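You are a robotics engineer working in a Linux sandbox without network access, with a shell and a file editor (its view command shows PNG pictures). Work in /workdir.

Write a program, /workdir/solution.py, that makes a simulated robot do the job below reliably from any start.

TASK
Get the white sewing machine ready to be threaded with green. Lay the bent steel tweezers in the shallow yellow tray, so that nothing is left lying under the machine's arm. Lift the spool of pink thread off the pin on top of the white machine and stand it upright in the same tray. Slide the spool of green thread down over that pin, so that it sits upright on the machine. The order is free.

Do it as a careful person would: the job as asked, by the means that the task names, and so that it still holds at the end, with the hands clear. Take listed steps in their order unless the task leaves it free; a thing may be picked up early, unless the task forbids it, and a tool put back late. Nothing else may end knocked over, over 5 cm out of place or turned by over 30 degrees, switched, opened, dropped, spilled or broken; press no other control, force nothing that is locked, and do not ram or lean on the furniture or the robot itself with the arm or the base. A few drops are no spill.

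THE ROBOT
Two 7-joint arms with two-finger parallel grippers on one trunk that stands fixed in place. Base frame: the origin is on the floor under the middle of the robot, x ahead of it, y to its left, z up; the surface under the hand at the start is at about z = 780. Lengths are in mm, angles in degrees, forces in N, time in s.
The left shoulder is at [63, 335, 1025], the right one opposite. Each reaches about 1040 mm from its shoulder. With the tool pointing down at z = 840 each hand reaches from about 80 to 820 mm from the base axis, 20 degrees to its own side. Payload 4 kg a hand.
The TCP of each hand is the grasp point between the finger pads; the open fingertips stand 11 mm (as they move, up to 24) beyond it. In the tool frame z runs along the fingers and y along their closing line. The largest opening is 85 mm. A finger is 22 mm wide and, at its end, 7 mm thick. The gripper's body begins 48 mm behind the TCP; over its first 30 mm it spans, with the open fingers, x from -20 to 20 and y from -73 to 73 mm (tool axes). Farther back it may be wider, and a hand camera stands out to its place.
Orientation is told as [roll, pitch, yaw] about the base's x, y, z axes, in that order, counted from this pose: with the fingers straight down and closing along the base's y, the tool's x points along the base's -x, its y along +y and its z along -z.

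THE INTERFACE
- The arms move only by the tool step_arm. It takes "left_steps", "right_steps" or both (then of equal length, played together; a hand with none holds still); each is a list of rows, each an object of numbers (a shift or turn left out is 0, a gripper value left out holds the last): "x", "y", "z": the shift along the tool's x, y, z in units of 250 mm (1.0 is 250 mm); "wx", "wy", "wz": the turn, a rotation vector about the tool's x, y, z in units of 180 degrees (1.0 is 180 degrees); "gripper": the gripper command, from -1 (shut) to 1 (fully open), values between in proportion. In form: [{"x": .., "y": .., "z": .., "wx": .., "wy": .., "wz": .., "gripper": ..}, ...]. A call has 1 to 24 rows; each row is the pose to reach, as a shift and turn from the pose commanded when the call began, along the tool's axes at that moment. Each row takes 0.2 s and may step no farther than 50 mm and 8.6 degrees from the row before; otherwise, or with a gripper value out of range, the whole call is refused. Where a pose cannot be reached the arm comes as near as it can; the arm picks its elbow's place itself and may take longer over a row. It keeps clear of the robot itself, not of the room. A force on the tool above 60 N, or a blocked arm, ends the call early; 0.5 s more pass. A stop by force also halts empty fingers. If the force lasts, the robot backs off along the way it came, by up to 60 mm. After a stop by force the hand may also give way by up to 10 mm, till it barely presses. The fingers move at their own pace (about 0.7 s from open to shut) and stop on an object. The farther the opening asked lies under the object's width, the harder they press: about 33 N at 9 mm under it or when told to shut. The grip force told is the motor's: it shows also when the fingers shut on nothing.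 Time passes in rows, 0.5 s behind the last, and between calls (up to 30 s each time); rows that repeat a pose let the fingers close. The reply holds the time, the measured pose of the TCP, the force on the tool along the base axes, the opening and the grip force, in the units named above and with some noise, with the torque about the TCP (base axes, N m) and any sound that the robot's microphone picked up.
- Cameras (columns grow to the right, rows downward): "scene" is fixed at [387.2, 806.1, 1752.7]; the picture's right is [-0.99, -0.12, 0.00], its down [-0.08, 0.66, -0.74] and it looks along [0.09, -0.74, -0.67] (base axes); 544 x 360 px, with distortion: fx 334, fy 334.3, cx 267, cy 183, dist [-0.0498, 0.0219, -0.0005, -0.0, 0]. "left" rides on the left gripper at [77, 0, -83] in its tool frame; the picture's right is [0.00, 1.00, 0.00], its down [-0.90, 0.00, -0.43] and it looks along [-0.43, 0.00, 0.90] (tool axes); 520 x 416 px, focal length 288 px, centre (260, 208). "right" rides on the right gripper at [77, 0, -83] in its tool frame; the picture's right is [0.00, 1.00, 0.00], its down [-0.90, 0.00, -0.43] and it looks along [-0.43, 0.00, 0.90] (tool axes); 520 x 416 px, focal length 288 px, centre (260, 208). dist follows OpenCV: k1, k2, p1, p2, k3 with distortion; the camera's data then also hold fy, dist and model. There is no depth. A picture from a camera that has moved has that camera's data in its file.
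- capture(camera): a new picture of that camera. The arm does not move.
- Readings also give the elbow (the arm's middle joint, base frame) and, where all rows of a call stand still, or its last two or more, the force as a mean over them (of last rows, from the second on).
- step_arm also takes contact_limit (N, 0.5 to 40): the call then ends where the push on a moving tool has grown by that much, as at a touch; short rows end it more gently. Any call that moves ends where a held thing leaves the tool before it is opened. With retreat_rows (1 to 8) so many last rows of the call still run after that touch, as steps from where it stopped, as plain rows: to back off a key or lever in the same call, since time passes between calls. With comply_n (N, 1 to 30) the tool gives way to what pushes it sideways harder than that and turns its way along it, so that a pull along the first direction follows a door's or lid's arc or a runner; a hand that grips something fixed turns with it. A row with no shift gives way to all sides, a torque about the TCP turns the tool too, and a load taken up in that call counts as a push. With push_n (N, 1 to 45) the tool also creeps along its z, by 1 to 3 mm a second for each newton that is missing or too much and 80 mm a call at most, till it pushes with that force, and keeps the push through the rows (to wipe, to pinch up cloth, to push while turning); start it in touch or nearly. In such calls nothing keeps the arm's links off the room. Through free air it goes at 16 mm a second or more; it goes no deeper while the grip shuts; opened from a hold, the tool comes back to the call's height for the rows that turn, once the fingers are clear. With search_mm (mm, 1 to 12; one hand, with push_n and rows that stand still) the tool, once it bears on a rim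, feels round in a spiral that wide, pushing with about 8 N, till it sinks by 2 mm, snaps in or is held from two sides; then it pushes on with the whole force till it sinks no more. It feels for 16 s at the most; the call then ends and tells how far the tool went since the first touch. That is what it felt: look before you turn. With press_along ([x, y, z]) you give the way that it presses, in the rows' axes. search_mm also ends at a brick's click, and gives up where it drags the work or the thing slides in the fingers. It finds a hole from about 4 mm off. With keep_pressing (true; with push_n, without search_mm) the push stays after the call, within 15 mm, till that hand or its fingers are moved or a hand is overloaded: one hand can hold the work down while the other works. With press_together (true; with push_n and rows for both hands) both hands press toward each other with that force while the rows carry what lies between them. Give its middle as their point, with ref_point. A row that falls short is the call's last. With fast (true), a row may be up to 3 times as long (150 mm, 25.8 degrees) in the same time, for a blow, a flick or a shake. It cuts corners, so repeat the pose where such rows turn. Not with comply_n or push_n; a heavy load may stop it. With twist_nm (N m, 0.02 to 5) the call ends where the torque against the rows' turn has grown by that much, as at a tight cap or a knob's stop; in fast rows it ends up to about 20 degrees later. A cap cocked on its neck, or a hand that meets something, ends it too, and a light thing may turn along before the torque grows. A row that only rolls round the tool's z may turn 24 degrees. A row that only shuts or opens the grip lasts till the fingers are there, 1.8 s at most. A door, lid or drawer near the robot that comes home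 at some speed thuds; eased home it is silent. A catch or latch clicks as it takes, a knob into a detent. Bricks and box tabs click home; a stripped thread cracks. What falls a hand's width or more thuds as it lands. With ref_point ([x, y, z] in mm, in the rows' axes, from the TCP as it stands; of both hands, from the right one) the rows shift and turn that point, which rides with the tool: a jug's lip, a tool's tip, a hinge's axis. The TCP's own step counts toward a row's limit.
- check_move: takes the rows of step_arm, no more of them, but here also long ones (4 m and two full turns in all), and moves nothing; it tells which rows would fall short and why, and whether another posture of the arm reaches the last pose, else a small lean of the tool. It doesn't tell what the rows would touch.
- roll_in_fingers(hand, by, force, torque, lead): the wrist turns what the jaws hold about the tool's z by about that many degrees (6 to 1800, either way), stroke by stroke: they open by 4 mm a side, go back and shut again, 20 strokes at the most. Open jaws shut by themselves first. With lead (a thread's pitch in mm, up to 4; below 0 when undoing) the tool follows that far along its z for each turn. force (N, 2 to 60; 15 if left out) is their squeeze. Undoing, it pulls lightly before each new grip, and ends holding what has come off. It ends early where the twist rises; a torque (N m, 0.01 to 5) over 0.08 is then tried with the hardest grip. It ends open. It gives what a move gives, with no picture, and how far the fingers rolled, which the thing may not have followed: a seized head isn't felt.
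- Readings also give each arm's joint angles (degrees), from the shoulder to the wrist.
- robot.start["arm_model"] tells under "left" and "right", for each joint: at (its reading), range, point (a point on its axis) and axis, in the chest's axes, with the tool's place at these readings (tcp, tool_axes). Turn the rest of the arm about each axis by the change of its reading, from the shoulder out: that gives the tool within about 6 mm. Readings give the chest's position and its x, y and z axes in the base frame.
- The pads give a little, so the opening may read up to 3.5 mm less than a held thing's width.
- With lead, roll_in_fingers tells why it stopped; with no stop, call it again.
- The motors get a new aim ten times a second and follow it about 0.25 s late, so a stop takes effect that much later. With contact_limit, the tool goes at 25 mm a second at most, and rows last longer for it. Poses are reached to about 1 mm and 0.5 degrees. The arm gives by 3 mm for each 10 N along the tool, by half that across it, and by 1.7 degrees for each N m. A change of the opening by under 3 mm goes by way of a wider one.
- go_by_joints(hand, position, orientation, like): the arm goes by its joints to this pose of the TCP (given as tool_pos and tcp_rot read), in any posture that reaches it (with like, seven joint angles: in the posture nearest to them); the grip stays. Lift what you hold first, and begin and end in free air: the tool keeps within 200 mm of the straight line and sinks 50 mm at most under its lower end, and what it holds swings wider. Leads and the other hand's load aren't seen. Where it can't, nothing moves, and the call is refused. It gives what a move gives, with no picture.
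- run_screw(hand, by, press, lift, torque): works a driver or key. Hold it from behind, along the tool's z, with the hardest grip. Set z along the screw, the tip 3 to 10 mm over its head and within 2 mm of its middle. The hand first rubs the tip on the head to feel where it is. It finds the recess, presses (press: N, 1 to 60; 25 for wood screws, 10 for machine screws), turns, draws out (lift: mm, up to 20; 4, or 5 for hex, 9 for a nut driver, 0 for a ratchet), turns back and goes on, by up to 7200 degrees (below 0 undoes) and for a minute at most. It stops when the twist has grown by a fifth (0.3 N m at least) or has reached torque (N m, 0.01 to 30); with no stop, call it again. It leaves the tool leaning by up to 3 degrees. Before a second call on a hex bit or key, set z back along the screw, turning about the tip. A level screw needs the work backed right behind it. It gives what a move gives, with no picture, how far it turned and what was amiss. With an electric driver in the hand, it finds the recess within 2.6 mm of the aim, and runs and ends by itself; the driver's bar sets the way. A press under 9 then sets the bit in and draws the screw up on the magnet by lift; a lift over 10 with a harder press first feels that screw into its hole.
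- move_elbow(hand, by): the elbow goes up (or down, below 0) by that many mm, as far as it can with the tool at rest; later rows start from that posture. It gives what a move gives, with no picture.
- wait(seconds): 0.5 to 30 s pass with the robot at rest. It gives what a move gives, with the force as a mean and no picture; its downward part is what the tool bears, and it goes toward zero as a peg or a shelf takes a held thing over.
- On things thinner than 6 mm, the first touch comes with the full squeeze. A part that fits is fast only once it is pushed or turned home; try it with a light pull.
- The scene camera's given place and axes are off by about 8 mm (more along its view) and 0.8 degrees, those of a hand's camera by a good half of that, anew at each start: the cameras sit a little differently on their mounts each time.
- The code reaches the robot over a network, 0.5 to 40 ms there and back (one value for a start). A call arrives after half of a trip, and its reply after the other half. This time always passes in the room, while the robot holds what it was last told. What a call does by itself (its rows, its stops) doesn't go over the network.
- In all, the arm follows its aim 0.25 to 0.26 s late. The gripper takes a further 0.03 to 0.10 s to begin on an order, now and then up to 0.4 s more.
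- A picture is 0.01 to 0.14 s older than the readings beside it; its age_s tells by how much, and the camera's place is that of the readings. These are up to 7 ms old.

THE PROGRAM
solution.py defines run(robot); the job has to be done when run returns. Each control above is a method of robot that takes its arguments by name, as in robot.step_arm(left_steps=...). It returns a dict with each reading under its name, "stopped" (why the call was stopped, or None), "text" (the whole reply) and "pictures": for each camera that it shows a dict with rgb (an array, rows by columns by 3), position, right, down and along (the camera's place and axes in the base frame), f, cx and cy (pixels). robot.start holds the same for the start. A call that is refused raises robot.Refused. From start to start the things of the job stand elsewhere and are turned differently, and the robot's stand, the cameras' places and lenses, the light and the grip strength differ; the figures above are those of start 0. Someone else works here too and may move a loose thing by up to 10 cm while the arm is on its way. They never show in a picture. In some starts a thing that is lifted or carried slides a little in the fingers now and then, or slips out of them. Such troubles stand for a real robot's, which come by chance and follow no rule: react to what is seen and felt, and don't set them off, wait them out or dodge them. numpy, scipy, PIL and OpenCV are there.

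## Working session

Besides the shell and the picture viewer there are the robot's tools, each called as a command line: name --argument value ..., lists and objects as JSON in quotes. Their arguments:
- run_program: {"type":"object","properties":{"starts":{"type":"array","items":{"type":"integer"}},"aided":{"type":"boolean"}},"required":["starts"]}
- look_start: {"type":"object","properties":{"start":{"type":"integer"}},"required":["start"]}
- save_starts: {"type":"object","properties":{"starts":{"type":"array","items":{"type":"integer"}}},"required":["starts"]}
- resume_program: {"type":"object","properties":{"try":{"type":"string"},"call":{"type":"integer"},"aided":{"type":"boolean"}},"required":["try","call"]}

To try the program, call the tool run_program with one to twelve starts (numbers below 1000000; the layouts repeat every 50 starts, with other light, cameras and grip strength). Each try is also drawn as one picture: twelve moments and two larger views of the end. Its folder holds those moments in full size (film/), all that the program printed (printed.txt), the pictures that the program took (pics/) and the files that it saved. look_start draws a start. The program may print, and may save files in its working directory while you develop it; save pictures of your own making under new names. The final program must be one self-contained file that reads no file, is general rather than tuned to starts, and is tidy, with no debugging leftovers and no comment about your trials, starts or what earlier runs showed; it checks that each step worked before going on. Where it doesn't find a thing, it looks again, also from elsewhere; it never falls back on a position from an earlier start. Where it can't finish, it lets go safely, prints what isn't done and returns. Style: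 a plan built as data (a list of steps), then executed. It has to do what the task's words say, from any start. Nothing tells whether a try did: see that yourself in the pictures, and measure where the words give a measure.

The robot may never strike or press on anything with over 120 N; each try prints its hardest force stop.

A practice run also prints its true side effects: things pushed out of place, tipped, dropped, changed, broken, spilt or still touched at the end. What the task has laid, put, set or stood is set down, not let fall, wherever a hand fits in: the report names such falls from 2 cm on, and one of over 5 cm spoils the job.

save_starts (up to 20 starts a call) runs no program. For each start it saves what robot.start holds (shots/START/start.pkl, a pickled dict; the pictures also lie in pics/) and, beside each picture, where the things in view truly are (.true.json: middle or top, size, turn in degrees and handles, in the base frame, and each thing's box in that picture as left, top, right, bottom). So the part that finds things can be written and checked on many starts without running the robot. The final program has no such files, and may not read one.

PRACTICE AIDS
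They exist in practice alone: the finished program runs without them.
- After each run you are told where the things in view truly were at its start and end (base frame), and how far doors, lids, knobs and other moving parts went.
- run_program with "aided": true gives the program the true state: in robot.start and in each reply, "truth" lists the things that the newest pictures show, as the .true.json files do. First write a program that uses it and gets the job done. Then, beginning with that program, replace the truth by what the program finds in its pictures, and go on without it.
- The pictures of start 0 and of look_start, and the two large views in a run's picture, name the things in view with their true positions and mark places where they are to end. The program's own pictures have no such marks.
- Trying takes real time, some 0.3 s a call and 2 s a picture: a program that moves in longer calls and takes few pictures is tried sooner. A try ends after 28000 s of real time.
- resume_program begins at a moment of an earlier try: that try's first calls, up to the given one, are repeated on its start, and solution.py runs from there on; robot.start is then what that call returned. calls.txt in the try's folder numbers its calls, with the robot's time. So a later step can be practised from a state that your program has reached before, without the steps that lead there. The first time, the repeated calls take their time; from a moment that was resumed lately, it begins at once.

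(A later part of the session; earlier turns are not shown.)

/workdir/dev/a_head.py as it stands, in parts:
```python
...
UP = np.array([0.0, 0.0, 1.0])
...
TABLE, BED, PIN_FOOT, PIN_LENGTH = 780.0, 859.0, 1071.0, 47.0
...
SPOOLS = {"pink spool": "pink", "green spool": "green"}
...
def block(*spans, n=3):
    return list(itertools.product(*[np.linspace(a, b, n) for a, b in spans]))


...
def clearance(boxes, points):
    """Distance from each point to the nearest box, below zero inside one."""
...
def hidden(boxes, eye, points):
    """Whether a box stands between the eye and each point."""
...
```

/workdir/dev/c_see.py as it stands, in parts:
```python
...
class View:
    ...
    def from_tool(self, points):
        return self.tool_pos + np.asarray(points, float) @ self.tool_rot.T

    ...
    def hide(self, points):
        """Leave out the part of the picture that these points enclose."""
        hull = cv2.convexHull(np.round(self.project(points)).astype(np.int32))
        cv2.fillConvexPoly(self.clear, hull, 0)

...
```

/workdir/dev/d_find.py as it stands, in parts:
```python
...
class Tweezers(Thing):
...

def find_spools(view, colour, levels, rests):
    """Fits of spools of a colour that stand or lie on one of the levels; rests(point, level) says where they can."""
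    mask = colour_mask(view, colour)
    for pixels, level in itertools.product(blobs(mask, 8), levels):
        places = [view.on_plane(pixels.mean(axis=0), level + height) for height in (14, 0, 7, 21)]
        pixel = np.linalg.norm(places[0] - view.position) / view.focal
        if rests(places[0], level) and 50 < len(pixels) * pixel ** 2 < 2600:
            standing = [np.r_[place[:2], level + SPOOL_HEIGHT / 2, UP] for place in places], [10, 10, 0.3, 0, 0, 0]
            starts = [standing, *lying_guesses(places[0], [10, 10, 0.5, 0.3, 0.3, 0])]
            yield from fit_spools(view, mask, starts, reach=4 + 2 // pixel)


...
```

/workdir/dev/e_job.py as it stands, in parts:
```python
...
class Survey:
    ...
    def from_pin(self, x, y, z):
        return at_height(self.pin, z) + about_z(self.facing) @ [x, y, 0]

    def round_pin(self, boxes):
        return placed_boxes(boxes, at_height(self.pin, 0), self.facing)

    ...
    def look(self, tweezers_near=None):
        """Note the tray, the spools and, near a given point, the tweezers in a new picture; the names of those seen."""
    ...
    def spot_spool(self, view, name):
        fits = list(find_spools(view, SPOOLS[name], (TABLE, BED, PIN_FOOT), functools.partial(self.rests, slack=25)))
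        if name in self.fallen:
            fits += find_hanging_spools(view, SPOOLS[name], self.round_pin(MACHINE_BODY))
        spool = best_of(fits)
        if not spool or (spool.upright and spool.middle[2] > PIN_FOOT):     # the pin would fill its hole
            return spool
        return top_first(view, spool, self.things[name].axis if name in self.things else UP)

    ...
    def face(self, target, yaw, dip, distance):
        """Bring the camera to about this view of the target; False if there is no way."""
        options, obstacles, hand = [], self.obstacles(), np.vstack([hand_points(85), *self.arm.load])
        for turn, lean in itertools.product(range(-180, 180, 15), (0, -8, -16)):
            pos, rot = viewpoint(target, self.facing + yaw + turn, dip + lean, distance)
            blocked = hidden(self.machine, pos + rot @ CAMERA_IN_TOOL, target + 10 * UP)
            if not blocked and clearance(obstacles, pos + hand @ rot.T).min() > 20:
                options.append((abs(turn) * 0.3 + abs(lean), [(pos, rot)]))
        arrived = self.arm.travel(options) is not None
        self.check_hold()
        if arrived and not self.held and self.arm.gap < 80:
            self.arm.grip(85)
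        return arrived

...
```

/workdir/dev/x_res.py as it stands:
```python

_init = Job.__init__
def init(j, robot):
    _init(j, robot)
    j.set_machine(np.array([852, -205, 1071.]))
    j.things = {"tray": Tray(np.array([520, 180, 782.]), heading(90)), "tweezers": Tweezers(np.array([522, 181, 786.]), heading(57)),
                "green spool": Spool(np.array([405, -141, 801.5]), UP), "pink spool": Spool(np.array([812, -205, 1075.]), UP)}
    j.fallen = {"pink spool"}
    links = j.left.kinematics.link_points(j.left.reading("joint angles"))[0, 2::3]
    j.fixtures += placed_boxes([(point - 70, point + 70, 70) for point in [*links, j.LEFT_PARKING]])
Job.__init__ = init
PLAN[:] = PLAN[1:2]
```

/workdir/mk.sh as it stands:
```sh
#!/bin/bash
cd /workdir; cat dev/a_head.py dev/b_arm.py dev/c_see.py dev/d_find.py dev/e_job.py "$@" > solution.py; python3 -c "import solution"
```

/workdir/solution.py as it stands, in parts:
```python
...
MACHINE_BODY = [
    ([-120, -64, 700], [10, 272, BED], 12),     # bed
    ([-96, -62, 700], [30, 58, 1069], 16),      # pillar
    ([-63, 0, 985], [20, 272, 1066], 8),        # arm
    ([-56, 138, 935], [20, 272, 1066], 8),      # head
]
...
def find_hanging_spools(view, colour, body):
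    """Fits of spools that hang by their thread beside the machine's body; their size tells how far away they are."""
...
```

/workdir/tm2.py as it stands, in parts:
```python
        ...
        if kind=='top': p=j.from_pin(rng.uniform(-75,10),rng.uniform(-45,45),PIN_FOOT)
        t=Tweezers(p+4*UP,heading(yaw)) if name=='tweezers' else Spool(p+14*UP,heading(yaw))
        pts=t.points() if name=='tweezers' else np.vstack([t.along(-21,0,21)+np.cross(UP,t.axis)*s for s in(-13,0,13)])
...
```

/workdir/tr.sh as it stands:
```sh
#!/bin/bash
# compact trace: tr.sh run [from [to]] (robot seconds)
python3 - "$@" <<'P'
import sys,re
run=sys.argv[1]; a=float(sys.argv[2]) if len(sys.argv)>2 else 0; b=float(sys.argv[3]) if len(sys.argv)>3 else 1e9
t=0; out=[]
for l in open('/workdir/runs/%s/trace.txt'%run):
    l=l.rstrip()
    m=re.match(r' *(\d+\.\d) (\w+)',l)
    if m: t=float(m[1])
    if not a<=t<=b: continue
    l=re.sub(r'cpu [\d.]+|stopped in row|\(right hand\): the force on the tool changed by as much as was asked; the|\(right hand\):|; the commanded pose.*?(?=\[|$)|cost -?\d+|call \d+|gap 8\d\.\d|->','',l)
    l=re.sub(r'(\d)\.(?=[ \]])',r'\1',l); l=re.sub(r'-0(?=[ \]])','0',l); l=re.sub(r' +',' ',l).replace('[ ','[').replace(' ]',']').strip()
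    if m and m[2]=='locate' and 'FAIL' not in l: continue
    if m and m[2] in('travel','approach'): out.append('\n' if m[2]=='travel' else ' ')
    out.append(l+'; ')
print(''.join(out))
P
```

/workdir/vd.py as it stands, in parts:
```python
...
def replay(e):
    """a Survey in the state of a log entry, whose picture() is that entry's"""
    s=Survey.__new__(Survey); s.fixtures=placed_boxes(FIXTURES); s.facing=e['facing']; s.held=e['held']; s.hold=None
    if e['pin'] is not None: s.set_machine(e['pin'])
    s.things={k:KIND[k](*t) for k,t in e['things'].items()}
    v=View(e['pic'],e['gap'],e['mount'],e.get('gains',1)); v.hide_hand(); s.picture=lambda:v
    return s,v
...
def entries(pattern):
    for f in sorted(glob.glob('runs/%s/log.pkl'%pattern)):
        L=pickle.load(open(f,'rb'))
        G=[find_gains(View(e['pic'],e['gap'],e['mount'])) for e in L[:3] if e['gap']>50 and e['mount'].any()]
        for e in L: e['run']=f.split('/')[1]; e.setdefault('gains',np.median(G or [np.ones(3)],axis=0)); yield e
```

```bash
cd /workdir; ./tr.sh 065_start35
```

```text
184.7 travel None; 
193.0 travel [410 -335 1009] yaw 75 dip 33; pic 0; saw gr err[0 0 0] 0/0 | pi err[-6 -3 4] 88/90 y-133 | tr err[0 0 0] 0; 
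206.7 travel [654 -73 969] yaw 14 dip 26; pic 1; saw pi err[-1 0 0] 87/90 y-133; 
214.5 travel [691 -93 958] yaw 31 dip 14; pic 2; saw pi err[-1 0 0] 87/90 y-133;  220.1 approach pink spool [691 -93 958] yaw 31 dip 14; shut pink spool gap 26.5 [-2.3 0 13] [-22 26 -94]; 
239.0 travel [567 -93 916] yaw 59 dip 35; pic 3 gap 26.5 hold [-2.3 0 13] pi err[-1 -1 0] 68/70 y-103; saw tr err[0 0 0] 0;  241.2 approach [567 -93 806] yaw 59 dip 35; stop 13 [567.6 -93.1 810.3] [-0.3 -0.2 0] gap 26.5; 247.8 lower [567 -93 806] 4.6; 248.8 release 38.0; 
253.1 travel [538 -214 896] yaw 75 dip 33; pic 4; saw gr err[0 0 0] 0/0 | pi err[0 0 0] 90/90 y-119 | tr err[0 0 0] 0; 
266.6 travel [544 -135 924] yaw -119 dip 116; pic 5; saw pi err[0 0 0] 90/90 y-119 | tr err[0 0 0] 0;  269.9 approach pink spool [565 -96 869] yaw -119 dip 116; shut pink spool gap 26.9 [-5 0.1 20] [90 0 -44]; REFUSED go_by_joints [528 87 927] [55 35 3 118 -44 -34 -24] it found no way there; nothing moved; STOP joints stopped the held thing left the tool; 
288.7 travel None;  288.7 approach tray FAIL the fingers lost the pink spool; 
297.1 travel [559 -179 879] yaw 75 dip 33; pic 6; saw pi err[0 0 0] 90/90 y-15 | tr err[0 0 0] 0; REFUSED go_by_joints [647 -16 933] [41 44 0 72 36 55 30] it found no way there; nothing moved; 
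315.0 travel [626 49 932] yaw 74 dip 85; pic 7; saw pi err[-1 -1 0] 90/90 y-13 | tr err[-1 0 0] 0;  318.8 approach pink spool [627 56 868] yaw 76 dip 85; shut pink spool gap 43.1 [-0.4 -0.2 14] [0 100 0]; 
337.8 travel [568 -205 919] yaw 0 dip 70; pic 8 gap 43.2 hold [-0.4 -0.2 14] pi err[-2 0 1] 89/89 y-89; saw;  340.0 approach [568 -205 809] yaw 0 dip 70; stop 15 [567.3 -204.8 807.8] [0.4 0 1.1] gap 43.2; 347.1 lower [568 -205 809] -1.4; 348.0 release 54.0; 
358.4 travel [537 -333 889] yaw 75 dip 33; pic 9; saw gr err[0 0 0] 0/0 | pi err[0 1 0] 90/90 y-89 | tr err[-1 0 0] 0; 
374.2 travel [571 -269 921] yaw -89 dip 119; pic 10; saw gr err[-3 0 0] 0/0 | pi err[-1 1 0] 90/90 y-89 | tr err[-1 0 0] 0;  377.7 approach pink spool [570 -218 869] yaw -89 dip 119; shut pink spool gap 27.3 [-4.7 -0.2 21] [87 0 -50]; stop 9 the held thing left the tool[570.8 -218.6 855.6] [-1.1 -0.8 -0.2] gap 0.0; 
400.2 travel [504 -320 879] yaw 59 dip 33; pic 11; saw gr err[-1 0 0] 0/0 | pi err[0 0 0] 90/90 y-88 | tr err[-1 0 0] 0; 
414.8 travel [471 -262 921] yaw -88 dip 119; pic 12; saw gr err[-2 0 0] 0/0 | pi err[-1 0 0] 90/90 y-87 | tr err[-1 0 0] 0;  418.3 approach pink spool [469 -212 869] yaw -87 dip 119; shut pink spool gap 27.0 [-4.3 -0.4 20.9] [87 0 -50]; 
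440.1 travel [450 115 905] yaw 59 dip 30; pic 13 gap 27.0 hold [-7.3 -0.1 23.2] pi err[0 0 -1] 1/2; saw tr err[-1 -1 0] 0;  443.9 approach tray [499 200 821] yaw 59 dip 28; stop 15 [499.2 200.9 820.4] [0.9 0.5 1.1] gap 27.0; 452.5 lower [499 200 821] -0.6; 453.4 release 38.0; 
458.2 travel [473 87 898] yaw 75 dip 33; pic 14; saw pi err[0 2 -3] 0/0 | tr err[-1 0 0] 0; 
462.1 travel [473 88 896] yaw 75 dip 33; pic 15; saw pi err[0 2 -3] 0/0 | tr err[-1 -1 0] 0; 
467.8 travel [385 -150 1300] yaw 0 dip 22; 
```

```bash
cd /workdir; python3 - <<'E'
p='dev/e_job.py'; s=open(p).read()
def rep(a,b):
    global s
    assert s.count(a)==1,a
    s=s.replace(a,b)
rep('''        for turn, lean in itertools.product(range(-180, 180, 15), (0, -8, -16)):
''','''        screens = [box for box in self.machine if clearance([box], target + 10 * UP) > 0]
        for turn, lean in itertools.product(range(-180, 180, 15), (0, -8, -16)):
''')
rep("blocked = hidden(self.machine, pos","blocked = hidden(screens, pos")
open(p,'w').write(s)
E
./mk.sh dev/x_log.py dev/x_res.py
```

```text
(no output)
```

resume_program --try "061_start35" --call 62 --aided true

```text
start 35: the program ran to its end; ended at 315 s after 53 calls; force stops 0; side effects: none; picture: runs/066_start35/film.png
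truly, at the start (base frame, mm): bent tweezers middle [818.0, -76.0, 865.0], turned 62.0 degrees; empty parts tray top [520.0, 180.0, 782.0], turned -90.0 degrees; thread spool middle [852.0, -205.0, 1093.0], turned 96.0 degrees; thread spool middle [405.0, -141.0, 801.0], turned 102.0 degrees; front machine spool pin top [852.0, -205.0, 1071.0], turned -90.0 degrees
truly, at the end (base frame, mm): bent tweezers middle [524.0, 182.0, 787.0], turned 57.0 degrees; empty parts tray top [520.0, 180.0, 782.0], turned -90.0 degrees; thread spool middle [506.0, 213.0, 804.0], turned 106.0 degrees; thread spool middle [405.0, -141.0, 801.0], turned 102.0 degrees; front machine spool pin top [852.0, -205.0, 1071.0], turned -90.0 degrees
truly, parts that move: front machine bobbin winder slides from 0 (shut) to 10 (open) mm: 0 at the start, 0 to 0 on the way, 0 at the end; front machine tension dial turns from 0 (shut) to 200 (open) degrees: 80 at the start, 80 to 80 on the way, 80 at the end; front machine stitch dial turns from 0 (shut) to 180 (open) degrees: 0 at the start, 0 to 0 on the way, 0 at the end; rear machine bobbin winder slides from 0 (shut) to 10 (open) mm: 0 at the start, 0 to 0 on the way, 0 at the end; rear machine stitch dial turns from 0 (shut) to 180 (open) degrees: 0 at the start, 0 to 0 on the way, 0 at the end; front machine stitch length dial turns from 0 (shut) to 120 (open) degrees: 40 at the start, 40 to 40 on the way, 40 at the end; rear machine tension dial turns from 0 (shut) to 200 (open) degrees: 80 at the start, 80 to 80 on the way, 80 at the end; rear machine stitch length dial turns from 0 (shut) to 120 (open) degrees: 40 at the start, 40 to 40 on the way, 40 at the end
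Trying to stand the pink spool in the tray: the pink spool has to be laid down and taken anew.
The job is done.
```

resume_program --try "063_start35" --call 62 --aided true

```text
start 35: the program ran to its end; ended at 321 s after 59 calls; force stops 0; side effects: none; picture: runs/067_start35/film.png
truly, at the start (base frame, mm): bent tweezers middle [818.0, -76.0, 865.0], turned 62.0 degrees; empty parts tray top [520.0, 180.0, 782.0], turned -90.0 degrees; thread spool middle [852.0, -205.0, 1093.0], turned 96.0 degrees; thread spool middle [405.0, -141.0, 801.0], turned 102.0 degrees; front machine spool pin top [852.0, -205.0, 1071.0], turned -90.0 degrees
truly, at the end (base frame, mm): bent tweezers middle [524.0, 182.0, 787.0], turned 57.0 degrees; empty parts tray top [520.0, 180.0, 782.0], turned -90.0 degrees; thread spool middle [505.0, 215.0, 804.0], turned -122.0 degrees; thread spool middle [405.0, -141.0, 801.0], turned 102.0 degrees; front machine spool pin top [852.0, -205.0, 1071.0], turned -90.0 degrees
truly, parts that move: front machine bobbin winder slides from 0 (shut) to 10 (open) mm: 0 at the start, 0 to 0 on the way, 0 at the end; front machine tension dial turns from 0 (shut) to 200 (open) degrees: 80 at the start, 80 to 80 on the way, 80 at the end; front machine stitch dial turns from 0 (shut) to 180 (open) degrees: 0 at the start, 0 to 0 on the way, 0 at the end; rear machine bobbin winder slides from 0 (shut) to 10 (open) mm: 0 at the start, 0 to 0 on the way, 0 at the end; rear machine stitch dial turns from 0 (shut) to 180 (open) degrees: 0 at the start, 0 to 0 on the way, 0 at the end; front machine stitch length dial turns from 0 (shut) to 120 (open) degrees: 40 at the start, 40 to 40 on the way, 40 at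 the end; rear machine tension dial turns from 0 (shut) to 200 (open) degrees: 80 at the start, 80 to 80 on the way, 80 at the end; rear machine stitch length dial turns from 0 (shut) to 120 (open) degrees: 40 at the start, 40 to 40 on the way, 40 at the end
Trying to stand the pink spool in the tray: the pink spool has to be laid down and taken anew.
The job is done.
```

```bash
cd /workdir; ./tr.sh 066_start35 0 300; ./tr.sh 067_start35 0 300
```

```text
187.8 travel [682 -205 1139] yaw 0 dip 26; pic 0; saw pi err[-1 0 -1] 84/83 y-83; 
200.1 travel [704 -188 1200] yaw 6 dip 65; pic 1; saw gr err[0 0 0] 0/0 | pi err[-1 0 -1] 88/83 y-83 | tr err[0 0 0] 0;  206.5 approach pink spool [703 -187 1200] yaw 6 dip 65; shut pink spool gap 43.5 [-1.5 0.1 15.9] [1 100 -2]; 
228.0 travel [568 -205 919] yaw 0 dip 70; pic 2 gap 43.5 hold [-1.5 0.1 15.9] pi err[-1 0 -1] 88/88 y-89; saw;  230.3 approach [568 -205 809] yaw 0 dip 70; stop 14 [568 -204.5 808.8] [-0.1 0.2 0.2] gap 43.5; 237.3 lower [568 -205 809] -0.7; 238.2 release 54.0; 
247.4 travel [538 -333 888] yaw 75 dip 33; pic 3; saw gr err[-1 0 0] 0/0 | pi err[-1 1 0] 90/90 y-90 | tr err[0 0 0] 0; 
262.7 travel [573 -268 921] yaw -90 dip 119; pic 4; saw gr err[-3 1 0] 0/0 | pi err[-1 1 0] 90/90 y-89 | tr err[0 0 0] 0;  266.1 approach pink spool [573 -217 869] yaw -89 dip 119; shut pink spool gap 26.9 [-4.9 -0.3 20] [87 0 -50]; 
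287.6 travel [451 117 905] yaw 59 dip 30; pic 5 gap 27.1 hold [-5.9 -0.1 21.2] pi err[0 1 0] 0/0; saw tr err[-1 -1 0] 0;  291.4 approach tray [499 202 819] yaw 59 dip 30; stop 13 [499.4 201.3 822.8] [0.1 0.2 0.8] gap 27.1; 299.6 lower [499 202 819] 3.5; 

188.0 travel [682 -205 1139] yaw 0 dip 26; pic 0; saw pi err[-5 0 4] 90/92 y-171; 
201.6 travel [734 -292 1170] yaw 38 dip 29; pic 1; saw pi err[-3 -2 4] 90/92 y-168 | tr err[0 0 0] 0;  206.8 approach pink spool [804 -240 1155] yaw 41 dip 29; shut pink spool gap 27.6 [-4.2 0.3 15.1] [-43 -50 -75]; 
230.9 travel [567 -196 916] yaw -59 dip 35; pic 2 gap 26.8 hold [-4.2 0.3 15.1] pi err[-5 8 5] 85/84 y89; saw;  232.9 approach [567 -196 806] yaw -59 dip 35; stop 12 [567.6 -195.7 813] [-0.3 0.1 -0.3] gap 26.8; 239.3 lower [567 -196 806] 6.9; 240.3 release 38.0; 
253.0 travel [538 -333 896] yaw 75 dip 33; pic 3; saw gr err[-1 -1 0] 0/0 | pi err[0 1 0] 90/90 y120 | tr err[0 0 0] 0; 
264.1 travel [548 -158 921] yaw 120 dip 119; pic 4; saw pi err[1 -1 0] 90/90 y121;  267.2 approach pink spool [574 -202 869] yaw 121 dip 119; shut pink spool gap 27.2 [-4.7 0.8 20.9] [87 0 -50]; 
290.5 travel [426 135 906] yaw 45 dip 30; pic 5 gap 27.2 hold [-3.1 0 21.4] pi err[1 0 -2] 1/2; saw tr err[-1 -2 0] 0;  294.2 approach tray [495 202 816] yaw 45 dip 28; stop 15 [494.6 202.7 815.7] [0.6 0.1 0.3] gap 27.2; 
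```

```bash
cd /workdir; cat tm.py; python3 - <<'E'
s=open('tm2.py').read()
s=s.replace("        t=Tweezers(p+4*UP","""        if kind=='armtop': p=j.from_pin(rng.uniform(-55,12),rng.uniform(55,120),1066)
        if kind=='hang': p=j.from_pin(rng.uniform(-72,-64),rng.uniform(150,190),rng.uniform(885,895))
        if kind=='hang2': p=j.from_pin(rng.uniform(-85,-64),rng.uniform(70,150),rng.uniform(900,980))
        if kind=='edge': yaw=rng.choice([90,270])+rng.normal()*8; p=j.from_pin(-101,rng.uniform(0,40),1057)
        t=Tweezers(p+4*UP""")
open('tm2.py','w').write(s)
E
(K=hang,hang2 timeout 500 python3 tm2.py p 1 14 > p1.txt 2>&1 &  K=armtop,edge,top timeout 500 python3 tm2.py p 2 18 > g1.txt 2>&1; wait); cat p1.txt g1.txt
```

```text
"""planner test on the kinematics-only mock; things are taken from the truth"""
import sys,time,os,numpy as np
os.environ['OMP_NUM_THREADS']='1'
from mock import Mock
src=''.join(open('dev/'+f).read() for f in('a_head.py','b_arm.py','c_see.py','d_find.py','e_job.py')); exec(src)
np.set_printoptions(precision=1,suppress=True,linewidth=200)
V=os.environ.get('V')
def picture(s): return None
def look(s,near=None): return {'tray','pink spool','green spool','tweezers'}
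def find_machine(s):
    T=s.robot.start['truth']; pin=np.array([o['top'] for o in T if 'pin' in o['name']][0]); s.arm.travel([(0,[(s.OVERVIEW,aim(0,22))])]); s.set_machine(pin)
    assert s.face(s.from_pin(-95,85,1050),12,43,270)
    g=[o['centre'] for o in T if o['name']=='thread spool' and o['centre'][2]<900][0]
    s.things={'pink spool':Spool(pin+UP*21.5,UP),'green spool':Spool(np.array(g),UP),'tray':Tray(s.from_pin(-332,385,782),heading(90)),'tweezers':Tweezers(s.from_pin(-34,130,863),heading(62))}
    MOD(s)
def MOD(s): pass
def lower(s,pos,rot=None,force=2): s.arm.line(pos,rot); return 0
_shut=Job.shut_on
def shut_on(s,name,t,*w):
    h=t.relative_to(*s.arm.measured())
    if name in SPOOLS: h=h._replace(axis=unit(h.axis*([0,1,0] if abs(h.axis[1])>.8 else [1,0,1])))
    s.take(name,h); s.robot.gap['right']=1.5 if name=='tweezers' else 27.+15*abs(s.hold.axis[1]); s.arm.rest()
_app=Job.approach
def approach(s,plan,target=None):
    t=time.time(); r=_app(s,plan,target); R=r[1][-1][1]
    print(' %s y%d d%d c%d'%((target or '-')[:4],yaw_of(np.cross(UP,R[:,1])),np.degrees(np.arctan2(-R[2,2],R[2,0])),r[0])+(' %.0fs'%(time.time()-t) if V else ''),end=';'); return r
_rel=Job.release
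def release(s,gap):
    n=s.held; _rel(s,gap); t=s.things[n]
    s.things[n]=t._replace(middle=at_height(t.middle,786),axis=heading(t.yaw)) if n=='tweezers' else t._replace(axis=UP) if not t.lying else Spool(at_height(t.middle,794),heading(t.yaw))
Job.release=release
_draw=Job.draw_tweezers_out
def draw_tweezers_out(s):
    o=s.approach(s.tweezers_drags,'tweezers'); d=o[1][3][0]-o[1][2][0]; t=s.things['tweezers']; R=o[1][2][1]
    hook=o[1][2][0]+R@[-11,0,24]; a=(hook-t.middle)@t.axis; print(' DRAG',end='')
    if abs(a)<20: s.things['tweezers']=t._replace(middle=t.middle+d*.8)
    else:
        far=t.along(-np.sign(a)*35)[0]; ax=unit(t.along(a)[0]+d*.8-far); s.things['tweezers']=Tweezers(far+ax*35,ax)
Job.draw_tweezers_out=draw_tweezers_out
Survey.picture=picture; Survey.look=look; Survey.find_machine=find_machine; Job.lower=lower; Job.shut_on=shut_on; Job.approach=approach
if __name__=='__main__':
  for n in map(int,sys.argv[1:]):
    m=Mock(n,Kinematics); t=time.time(); print(n,end=''); run(m); print('   sim',round(m.t),'cpu',round(time.time()-t,1),len(m.bad),m.bad[:1],m.bad[-1:])
OK   26 hang2 [-82. 146.] 342 27s  pink y-17 d29 c172;  has to be laid down and taken anew. - y-90 d35 c-23; pink y-90 d119 c-30; tray y105 d29 c-25; 
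OK   22 hang [-69. 172.] 297 12s  pink y27 d29 c162;  has to be laid down and taken anew. - y180 d70 c-26; pink y89 d119 c-30; tray y105 d29 c-25; 
OK   22 hang2 [-78. 133.] 193 10s  pink y-166 d119 c-9; tray y105 d29 c-25; 
OK   3 hang [-69. 158.] 48 13s  pink y-41 d14 c172;  has to be laid down and taken anew. - y180 d70 c-19; pink y-89 d119 c-30; tray y75 d29 c-24; 
OK   3 hang2 [-74.  92.] 260 11s  pink y-39 d14 c237;  has to be laid down and taken anew. - y180 d70 c-19; pink y89 d119 c-30; tray y105 d29 c-25; 
OK   13 hang2 [-83. 120.] 185 11s  pink y5 d45 c165;  has to be laid down and taken anew. - y-90 d44 c-17; pink y90 d119 c-30; tray y45 d29 c-26; 
OK   13 hang2 [-84. 112.] 330 15s  pink y-14 d29 c183;  has to be laid down and taken anew. - y90 d35 c-17; pink y89 d119 c-30; tray y45 d29 c-25; 
OK   13 hang [-65. 174.] 230 12s  pink y35 d14 c182;  has to be laid down and taken anew. - y90 d35 c-17; pink y-90 d116 c-28; tray y45 d26 c-27; 
OK   13 hang2 [-74. 130.] 183 12s  pink y3 d45 c162;  has to be laid down and taken anew. - y-90 d44 c-17; pink y90 d113 c-27; tray y45 d22 c-26; 
FAIL 26 hang2 [-68.  85.] 245 9s  no clear way to . no clear way to . no clear way to . no clear way to . no clear way to . 
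OK   13 hang [-65. 184.] 29 12s  pink y29 d14 c172;  has to be laid down and taken anew. - y90 d35 c-17; pink y90 d119 c-30; tray y45 d29 c-25; 
OK   13 hang [-72. 176.] 98 11s  pink y8 d29 c158;  has to be laid down and taken anew. - y0 d70 c-17; pink y90 d119 c-30; tray y45 d29 c-26; 
OK   13 hang2 [-80. 121.] 101 11s  pink y11 d14 c179;  has to be laid down and taken anew. - y0 d70 c-17; pink y89 d119 c-30; tray y45 d29 c-25; 
FAIL 22 hang2 [-66. 123.] 297 9s  no clear way to . no clear way to . no clear way to . no clear way to . no clear way to . 
OK   17 armtop [-0. 61.] 107 13s  pink y17 d45 c163;  has to be laid down and taken anew. - y0 d70 c-26; pink y90 d119 c-30; tray y59 d29 c-25; 
OK   13 edge [-101.   11.] 276 11s  pink y6 d45 c166;  has to be laid down and taken anew. - y0 d70 c-17; pink y-90 d119 c-30; tray y45 d29 c-26; 
OK   9 armtop [-45.  83.] 202 8s  pink y-157 d119 c-8; tray y105 d29 c-26; 
OK   10 top [-21.  42.] 152 17s  pink y62 d45 c164;  has to be laid down and taken anew. - y0 d70 c-16; pink y90 d119 c-30; tray y90 d29 c-24; 
OK   10 top [-59. -14.] 140 17s  pink y50 d65 c156;  has to be laid down and taken anew. - y0 d70 c-16; pink y90 d119 c-30; tray y90 d29 c-24; 
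OK   10 edge [-101.   13.] 273 32s  pink y3 d65 c160;  has to be laid down and taken anew. - y0 d70 c-16; pink y-89 d119 c-30; tray y105 d29 c-25; 
OK   22 top [-16. -35.] 169 8s  pink y169 d119 c-6; tray y105 d30 c-25; 
OK   26 armtop [ 4. 99.] 72 13s  pink y72 d45 c163;  has to be laid down and taken anew. - y90 d44 c-23; pink y74 d119 c-15; tray y90 d29 c-26; 
OK   26 top [-2. -6.] 213 14s  pink y-146 d119 c-3; tray y105 d29 c-25; 
OK   26 top [-5. -0.] 220 15s  pink y-139 d119 c13; tray y105 d29 c-25; 
OK   3 top [-31. -26.] 122 8s  pink y137 d119 c6; tray y105 d30 c-26; 
OK   9 armtop [-8. 85.] 13 12s  pink y13 d65 c156;  has to be laid down and taken anew. - y90 d64 c-21; pink y90 d119 c-30; tray y90 d29 c-24; 
OK   9 top [-10.  -8.] 213 12s  pink y33 d65 c163;  has to be laid down and taken anew. - y90 d64 c-21; pink y-89 d113 c-27; tray y90 d22 c-24; 
OK   13 armtop [-43.  94.] 61 12s  pink y31 d29 c234;  has to be laid down and taken anew. - y90 d35 c-17; pink y89 d119 c-30; tray y44 d29 c-26; 
OK   9 armtop [ 1. 61.] 7 15s  pink y7 d65 c159;  has to be laid down and taken anew. - y90 d64 c-21; pink y90 d119 c-30; tray y90 d29 c-24; 
OK   9 edge [-101.   37.] 270 11s  pink y0 d65 c160;  has to be laid down and taken anew. - y0 d70 c-22; pink y-89 d119 c-30; tray y105 d29 c-25; 
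OK   10 top [-71. -18.] 199 10s  pink y-160 d119 c-6; tray y105 d29 c-25; 
OK   17 edge [-101.   12.] 269 11s  pink y0 d65 c160;  has to be laid down and taken anew. - y0 d70 c-26; pink y-89 d119 c-30; tray y59 d29 c-25; 
```

```bash
cd /workdir; cat > tv28.py <<'E'
"""old look() vs new look() on logs, and false hanging fits when everything counts as fallen"""
from vd import *
import sys,collections
OLD={}; exec(''.join(open('dev_056/'+f).read() for f in('a_head.py','b_arm.py','c_see.py','d_find.py','e_job.py')),OLD)
runs=sorted({r.split('/')[1] for p in sys.argv[2:] for r in glob.glob('runs/%s/log.pkl'%p)})[int(sys.argv[1])::2]
C=collections.Counter()
for run in runs:
  for e in entries(run):
    if 'near' not in e or not e['mount'].any() or e['pin'] is None: continue
    s,v=replay(e); T=[o for o in e['truth'] if o['name']=='thread spool']
    if e['held']: v.hide(v.from_tool(np.array(block((-30,30),(-16,16),(-20,45),n=2))))
    for n,c in SPOOLS.items():
        if n==e['held']: continue
        s.fallen={n}; new=s.spot_spool(v,n)
        old=OLD['find_spools'](v,c,(TABLE,BED,PIN_FOOT),functools.partial(s.rests,slack=25),s.things[n].axis if n in s.things else UP)[:1]
        same=(not old and not new) or (old and new and np.allclose(old[0].middle,new.middle) and np.allclose(old[0].axis,new.axis)); C[bool(same)]+=1
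        if not same:
            o=min(T,key=lambda o:np.linalg.norm((new or old[0]).middle-(o.get('centre') or o['top']))) if T else None
            print(run,e['tag'],c,'old',old and (np.round(old[0].middle),old[0].axis),'new',new and (np.round(new.middle),new.axis),o and (o.get('centre'),o['tilt']),flush=True)
print(C)
E
(timeout 560 python3 tv28.py 0 '046*' '047*' '036*' > p1.txt 2>&1 & timeout 560 python3 tv28.py 1 '046*' '047*' '036*' > g1.txt 2>&1; wait); cat p1.txt g1.txt; grep -c lost runs/0{31,36,47,48,56}*/printed.txt | sed 's/runs\/...._*start//; s/\/printed.txt//' | tr '\n' ' '
```

```text
Counter({True: 479})
036_start155 4 green old [] new (array([725., 143., 938.]), array([-0.51, -0.86,  0.06])) ([802.0, -155.0, 1093.0], 0)
Counter({True: 460, False: 1})
12:1 13:0 19:0 22:3 23:0 24:0 25:0 26:0 28:3 29:0 106:0 111:0 113:2 114:0 116:0 121:0 155:0 29:0 54:0 62:0 65:0 77:0 200:0 201:1 202:0 206:0 207:0 208:0 214:0 216:0 218:0 222:0 223:0 224:0 251:0 253:0 255:0 257:0 259:1 261:0 263:0 265:0 267:0 269:0 275:1 277:0 30:0 31:0 32:2 33:0 34:4 35:2 36:0 37:1 38:0 39:0 40:1 41:1 
```

```bash
cd /workdir; python3 - <<'E'
p='dev/e_job.py'; s=open(p).read()
a='''        if name in self.fallen:
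            fits += find_hanging_spools(view, SPOOLS[name], self.round_pin(MACHINE_BODY))
'''
b='''        if name == "pink spool" and name in self.fallen:    # its thread may still be caught in the machine
            fits += find_hanging_spools(view, "pink", self.round_pin(MACHINE_BODY))
'''
assert a in s; open(p,'w').write(s.replace(a,b))
E
./mk.sh; cp solution.py cand_068.py; rm -rf dev_068; cp -r dev dev_068; ./mk.sh dev/x_log.py
```

```text
(no output)
```

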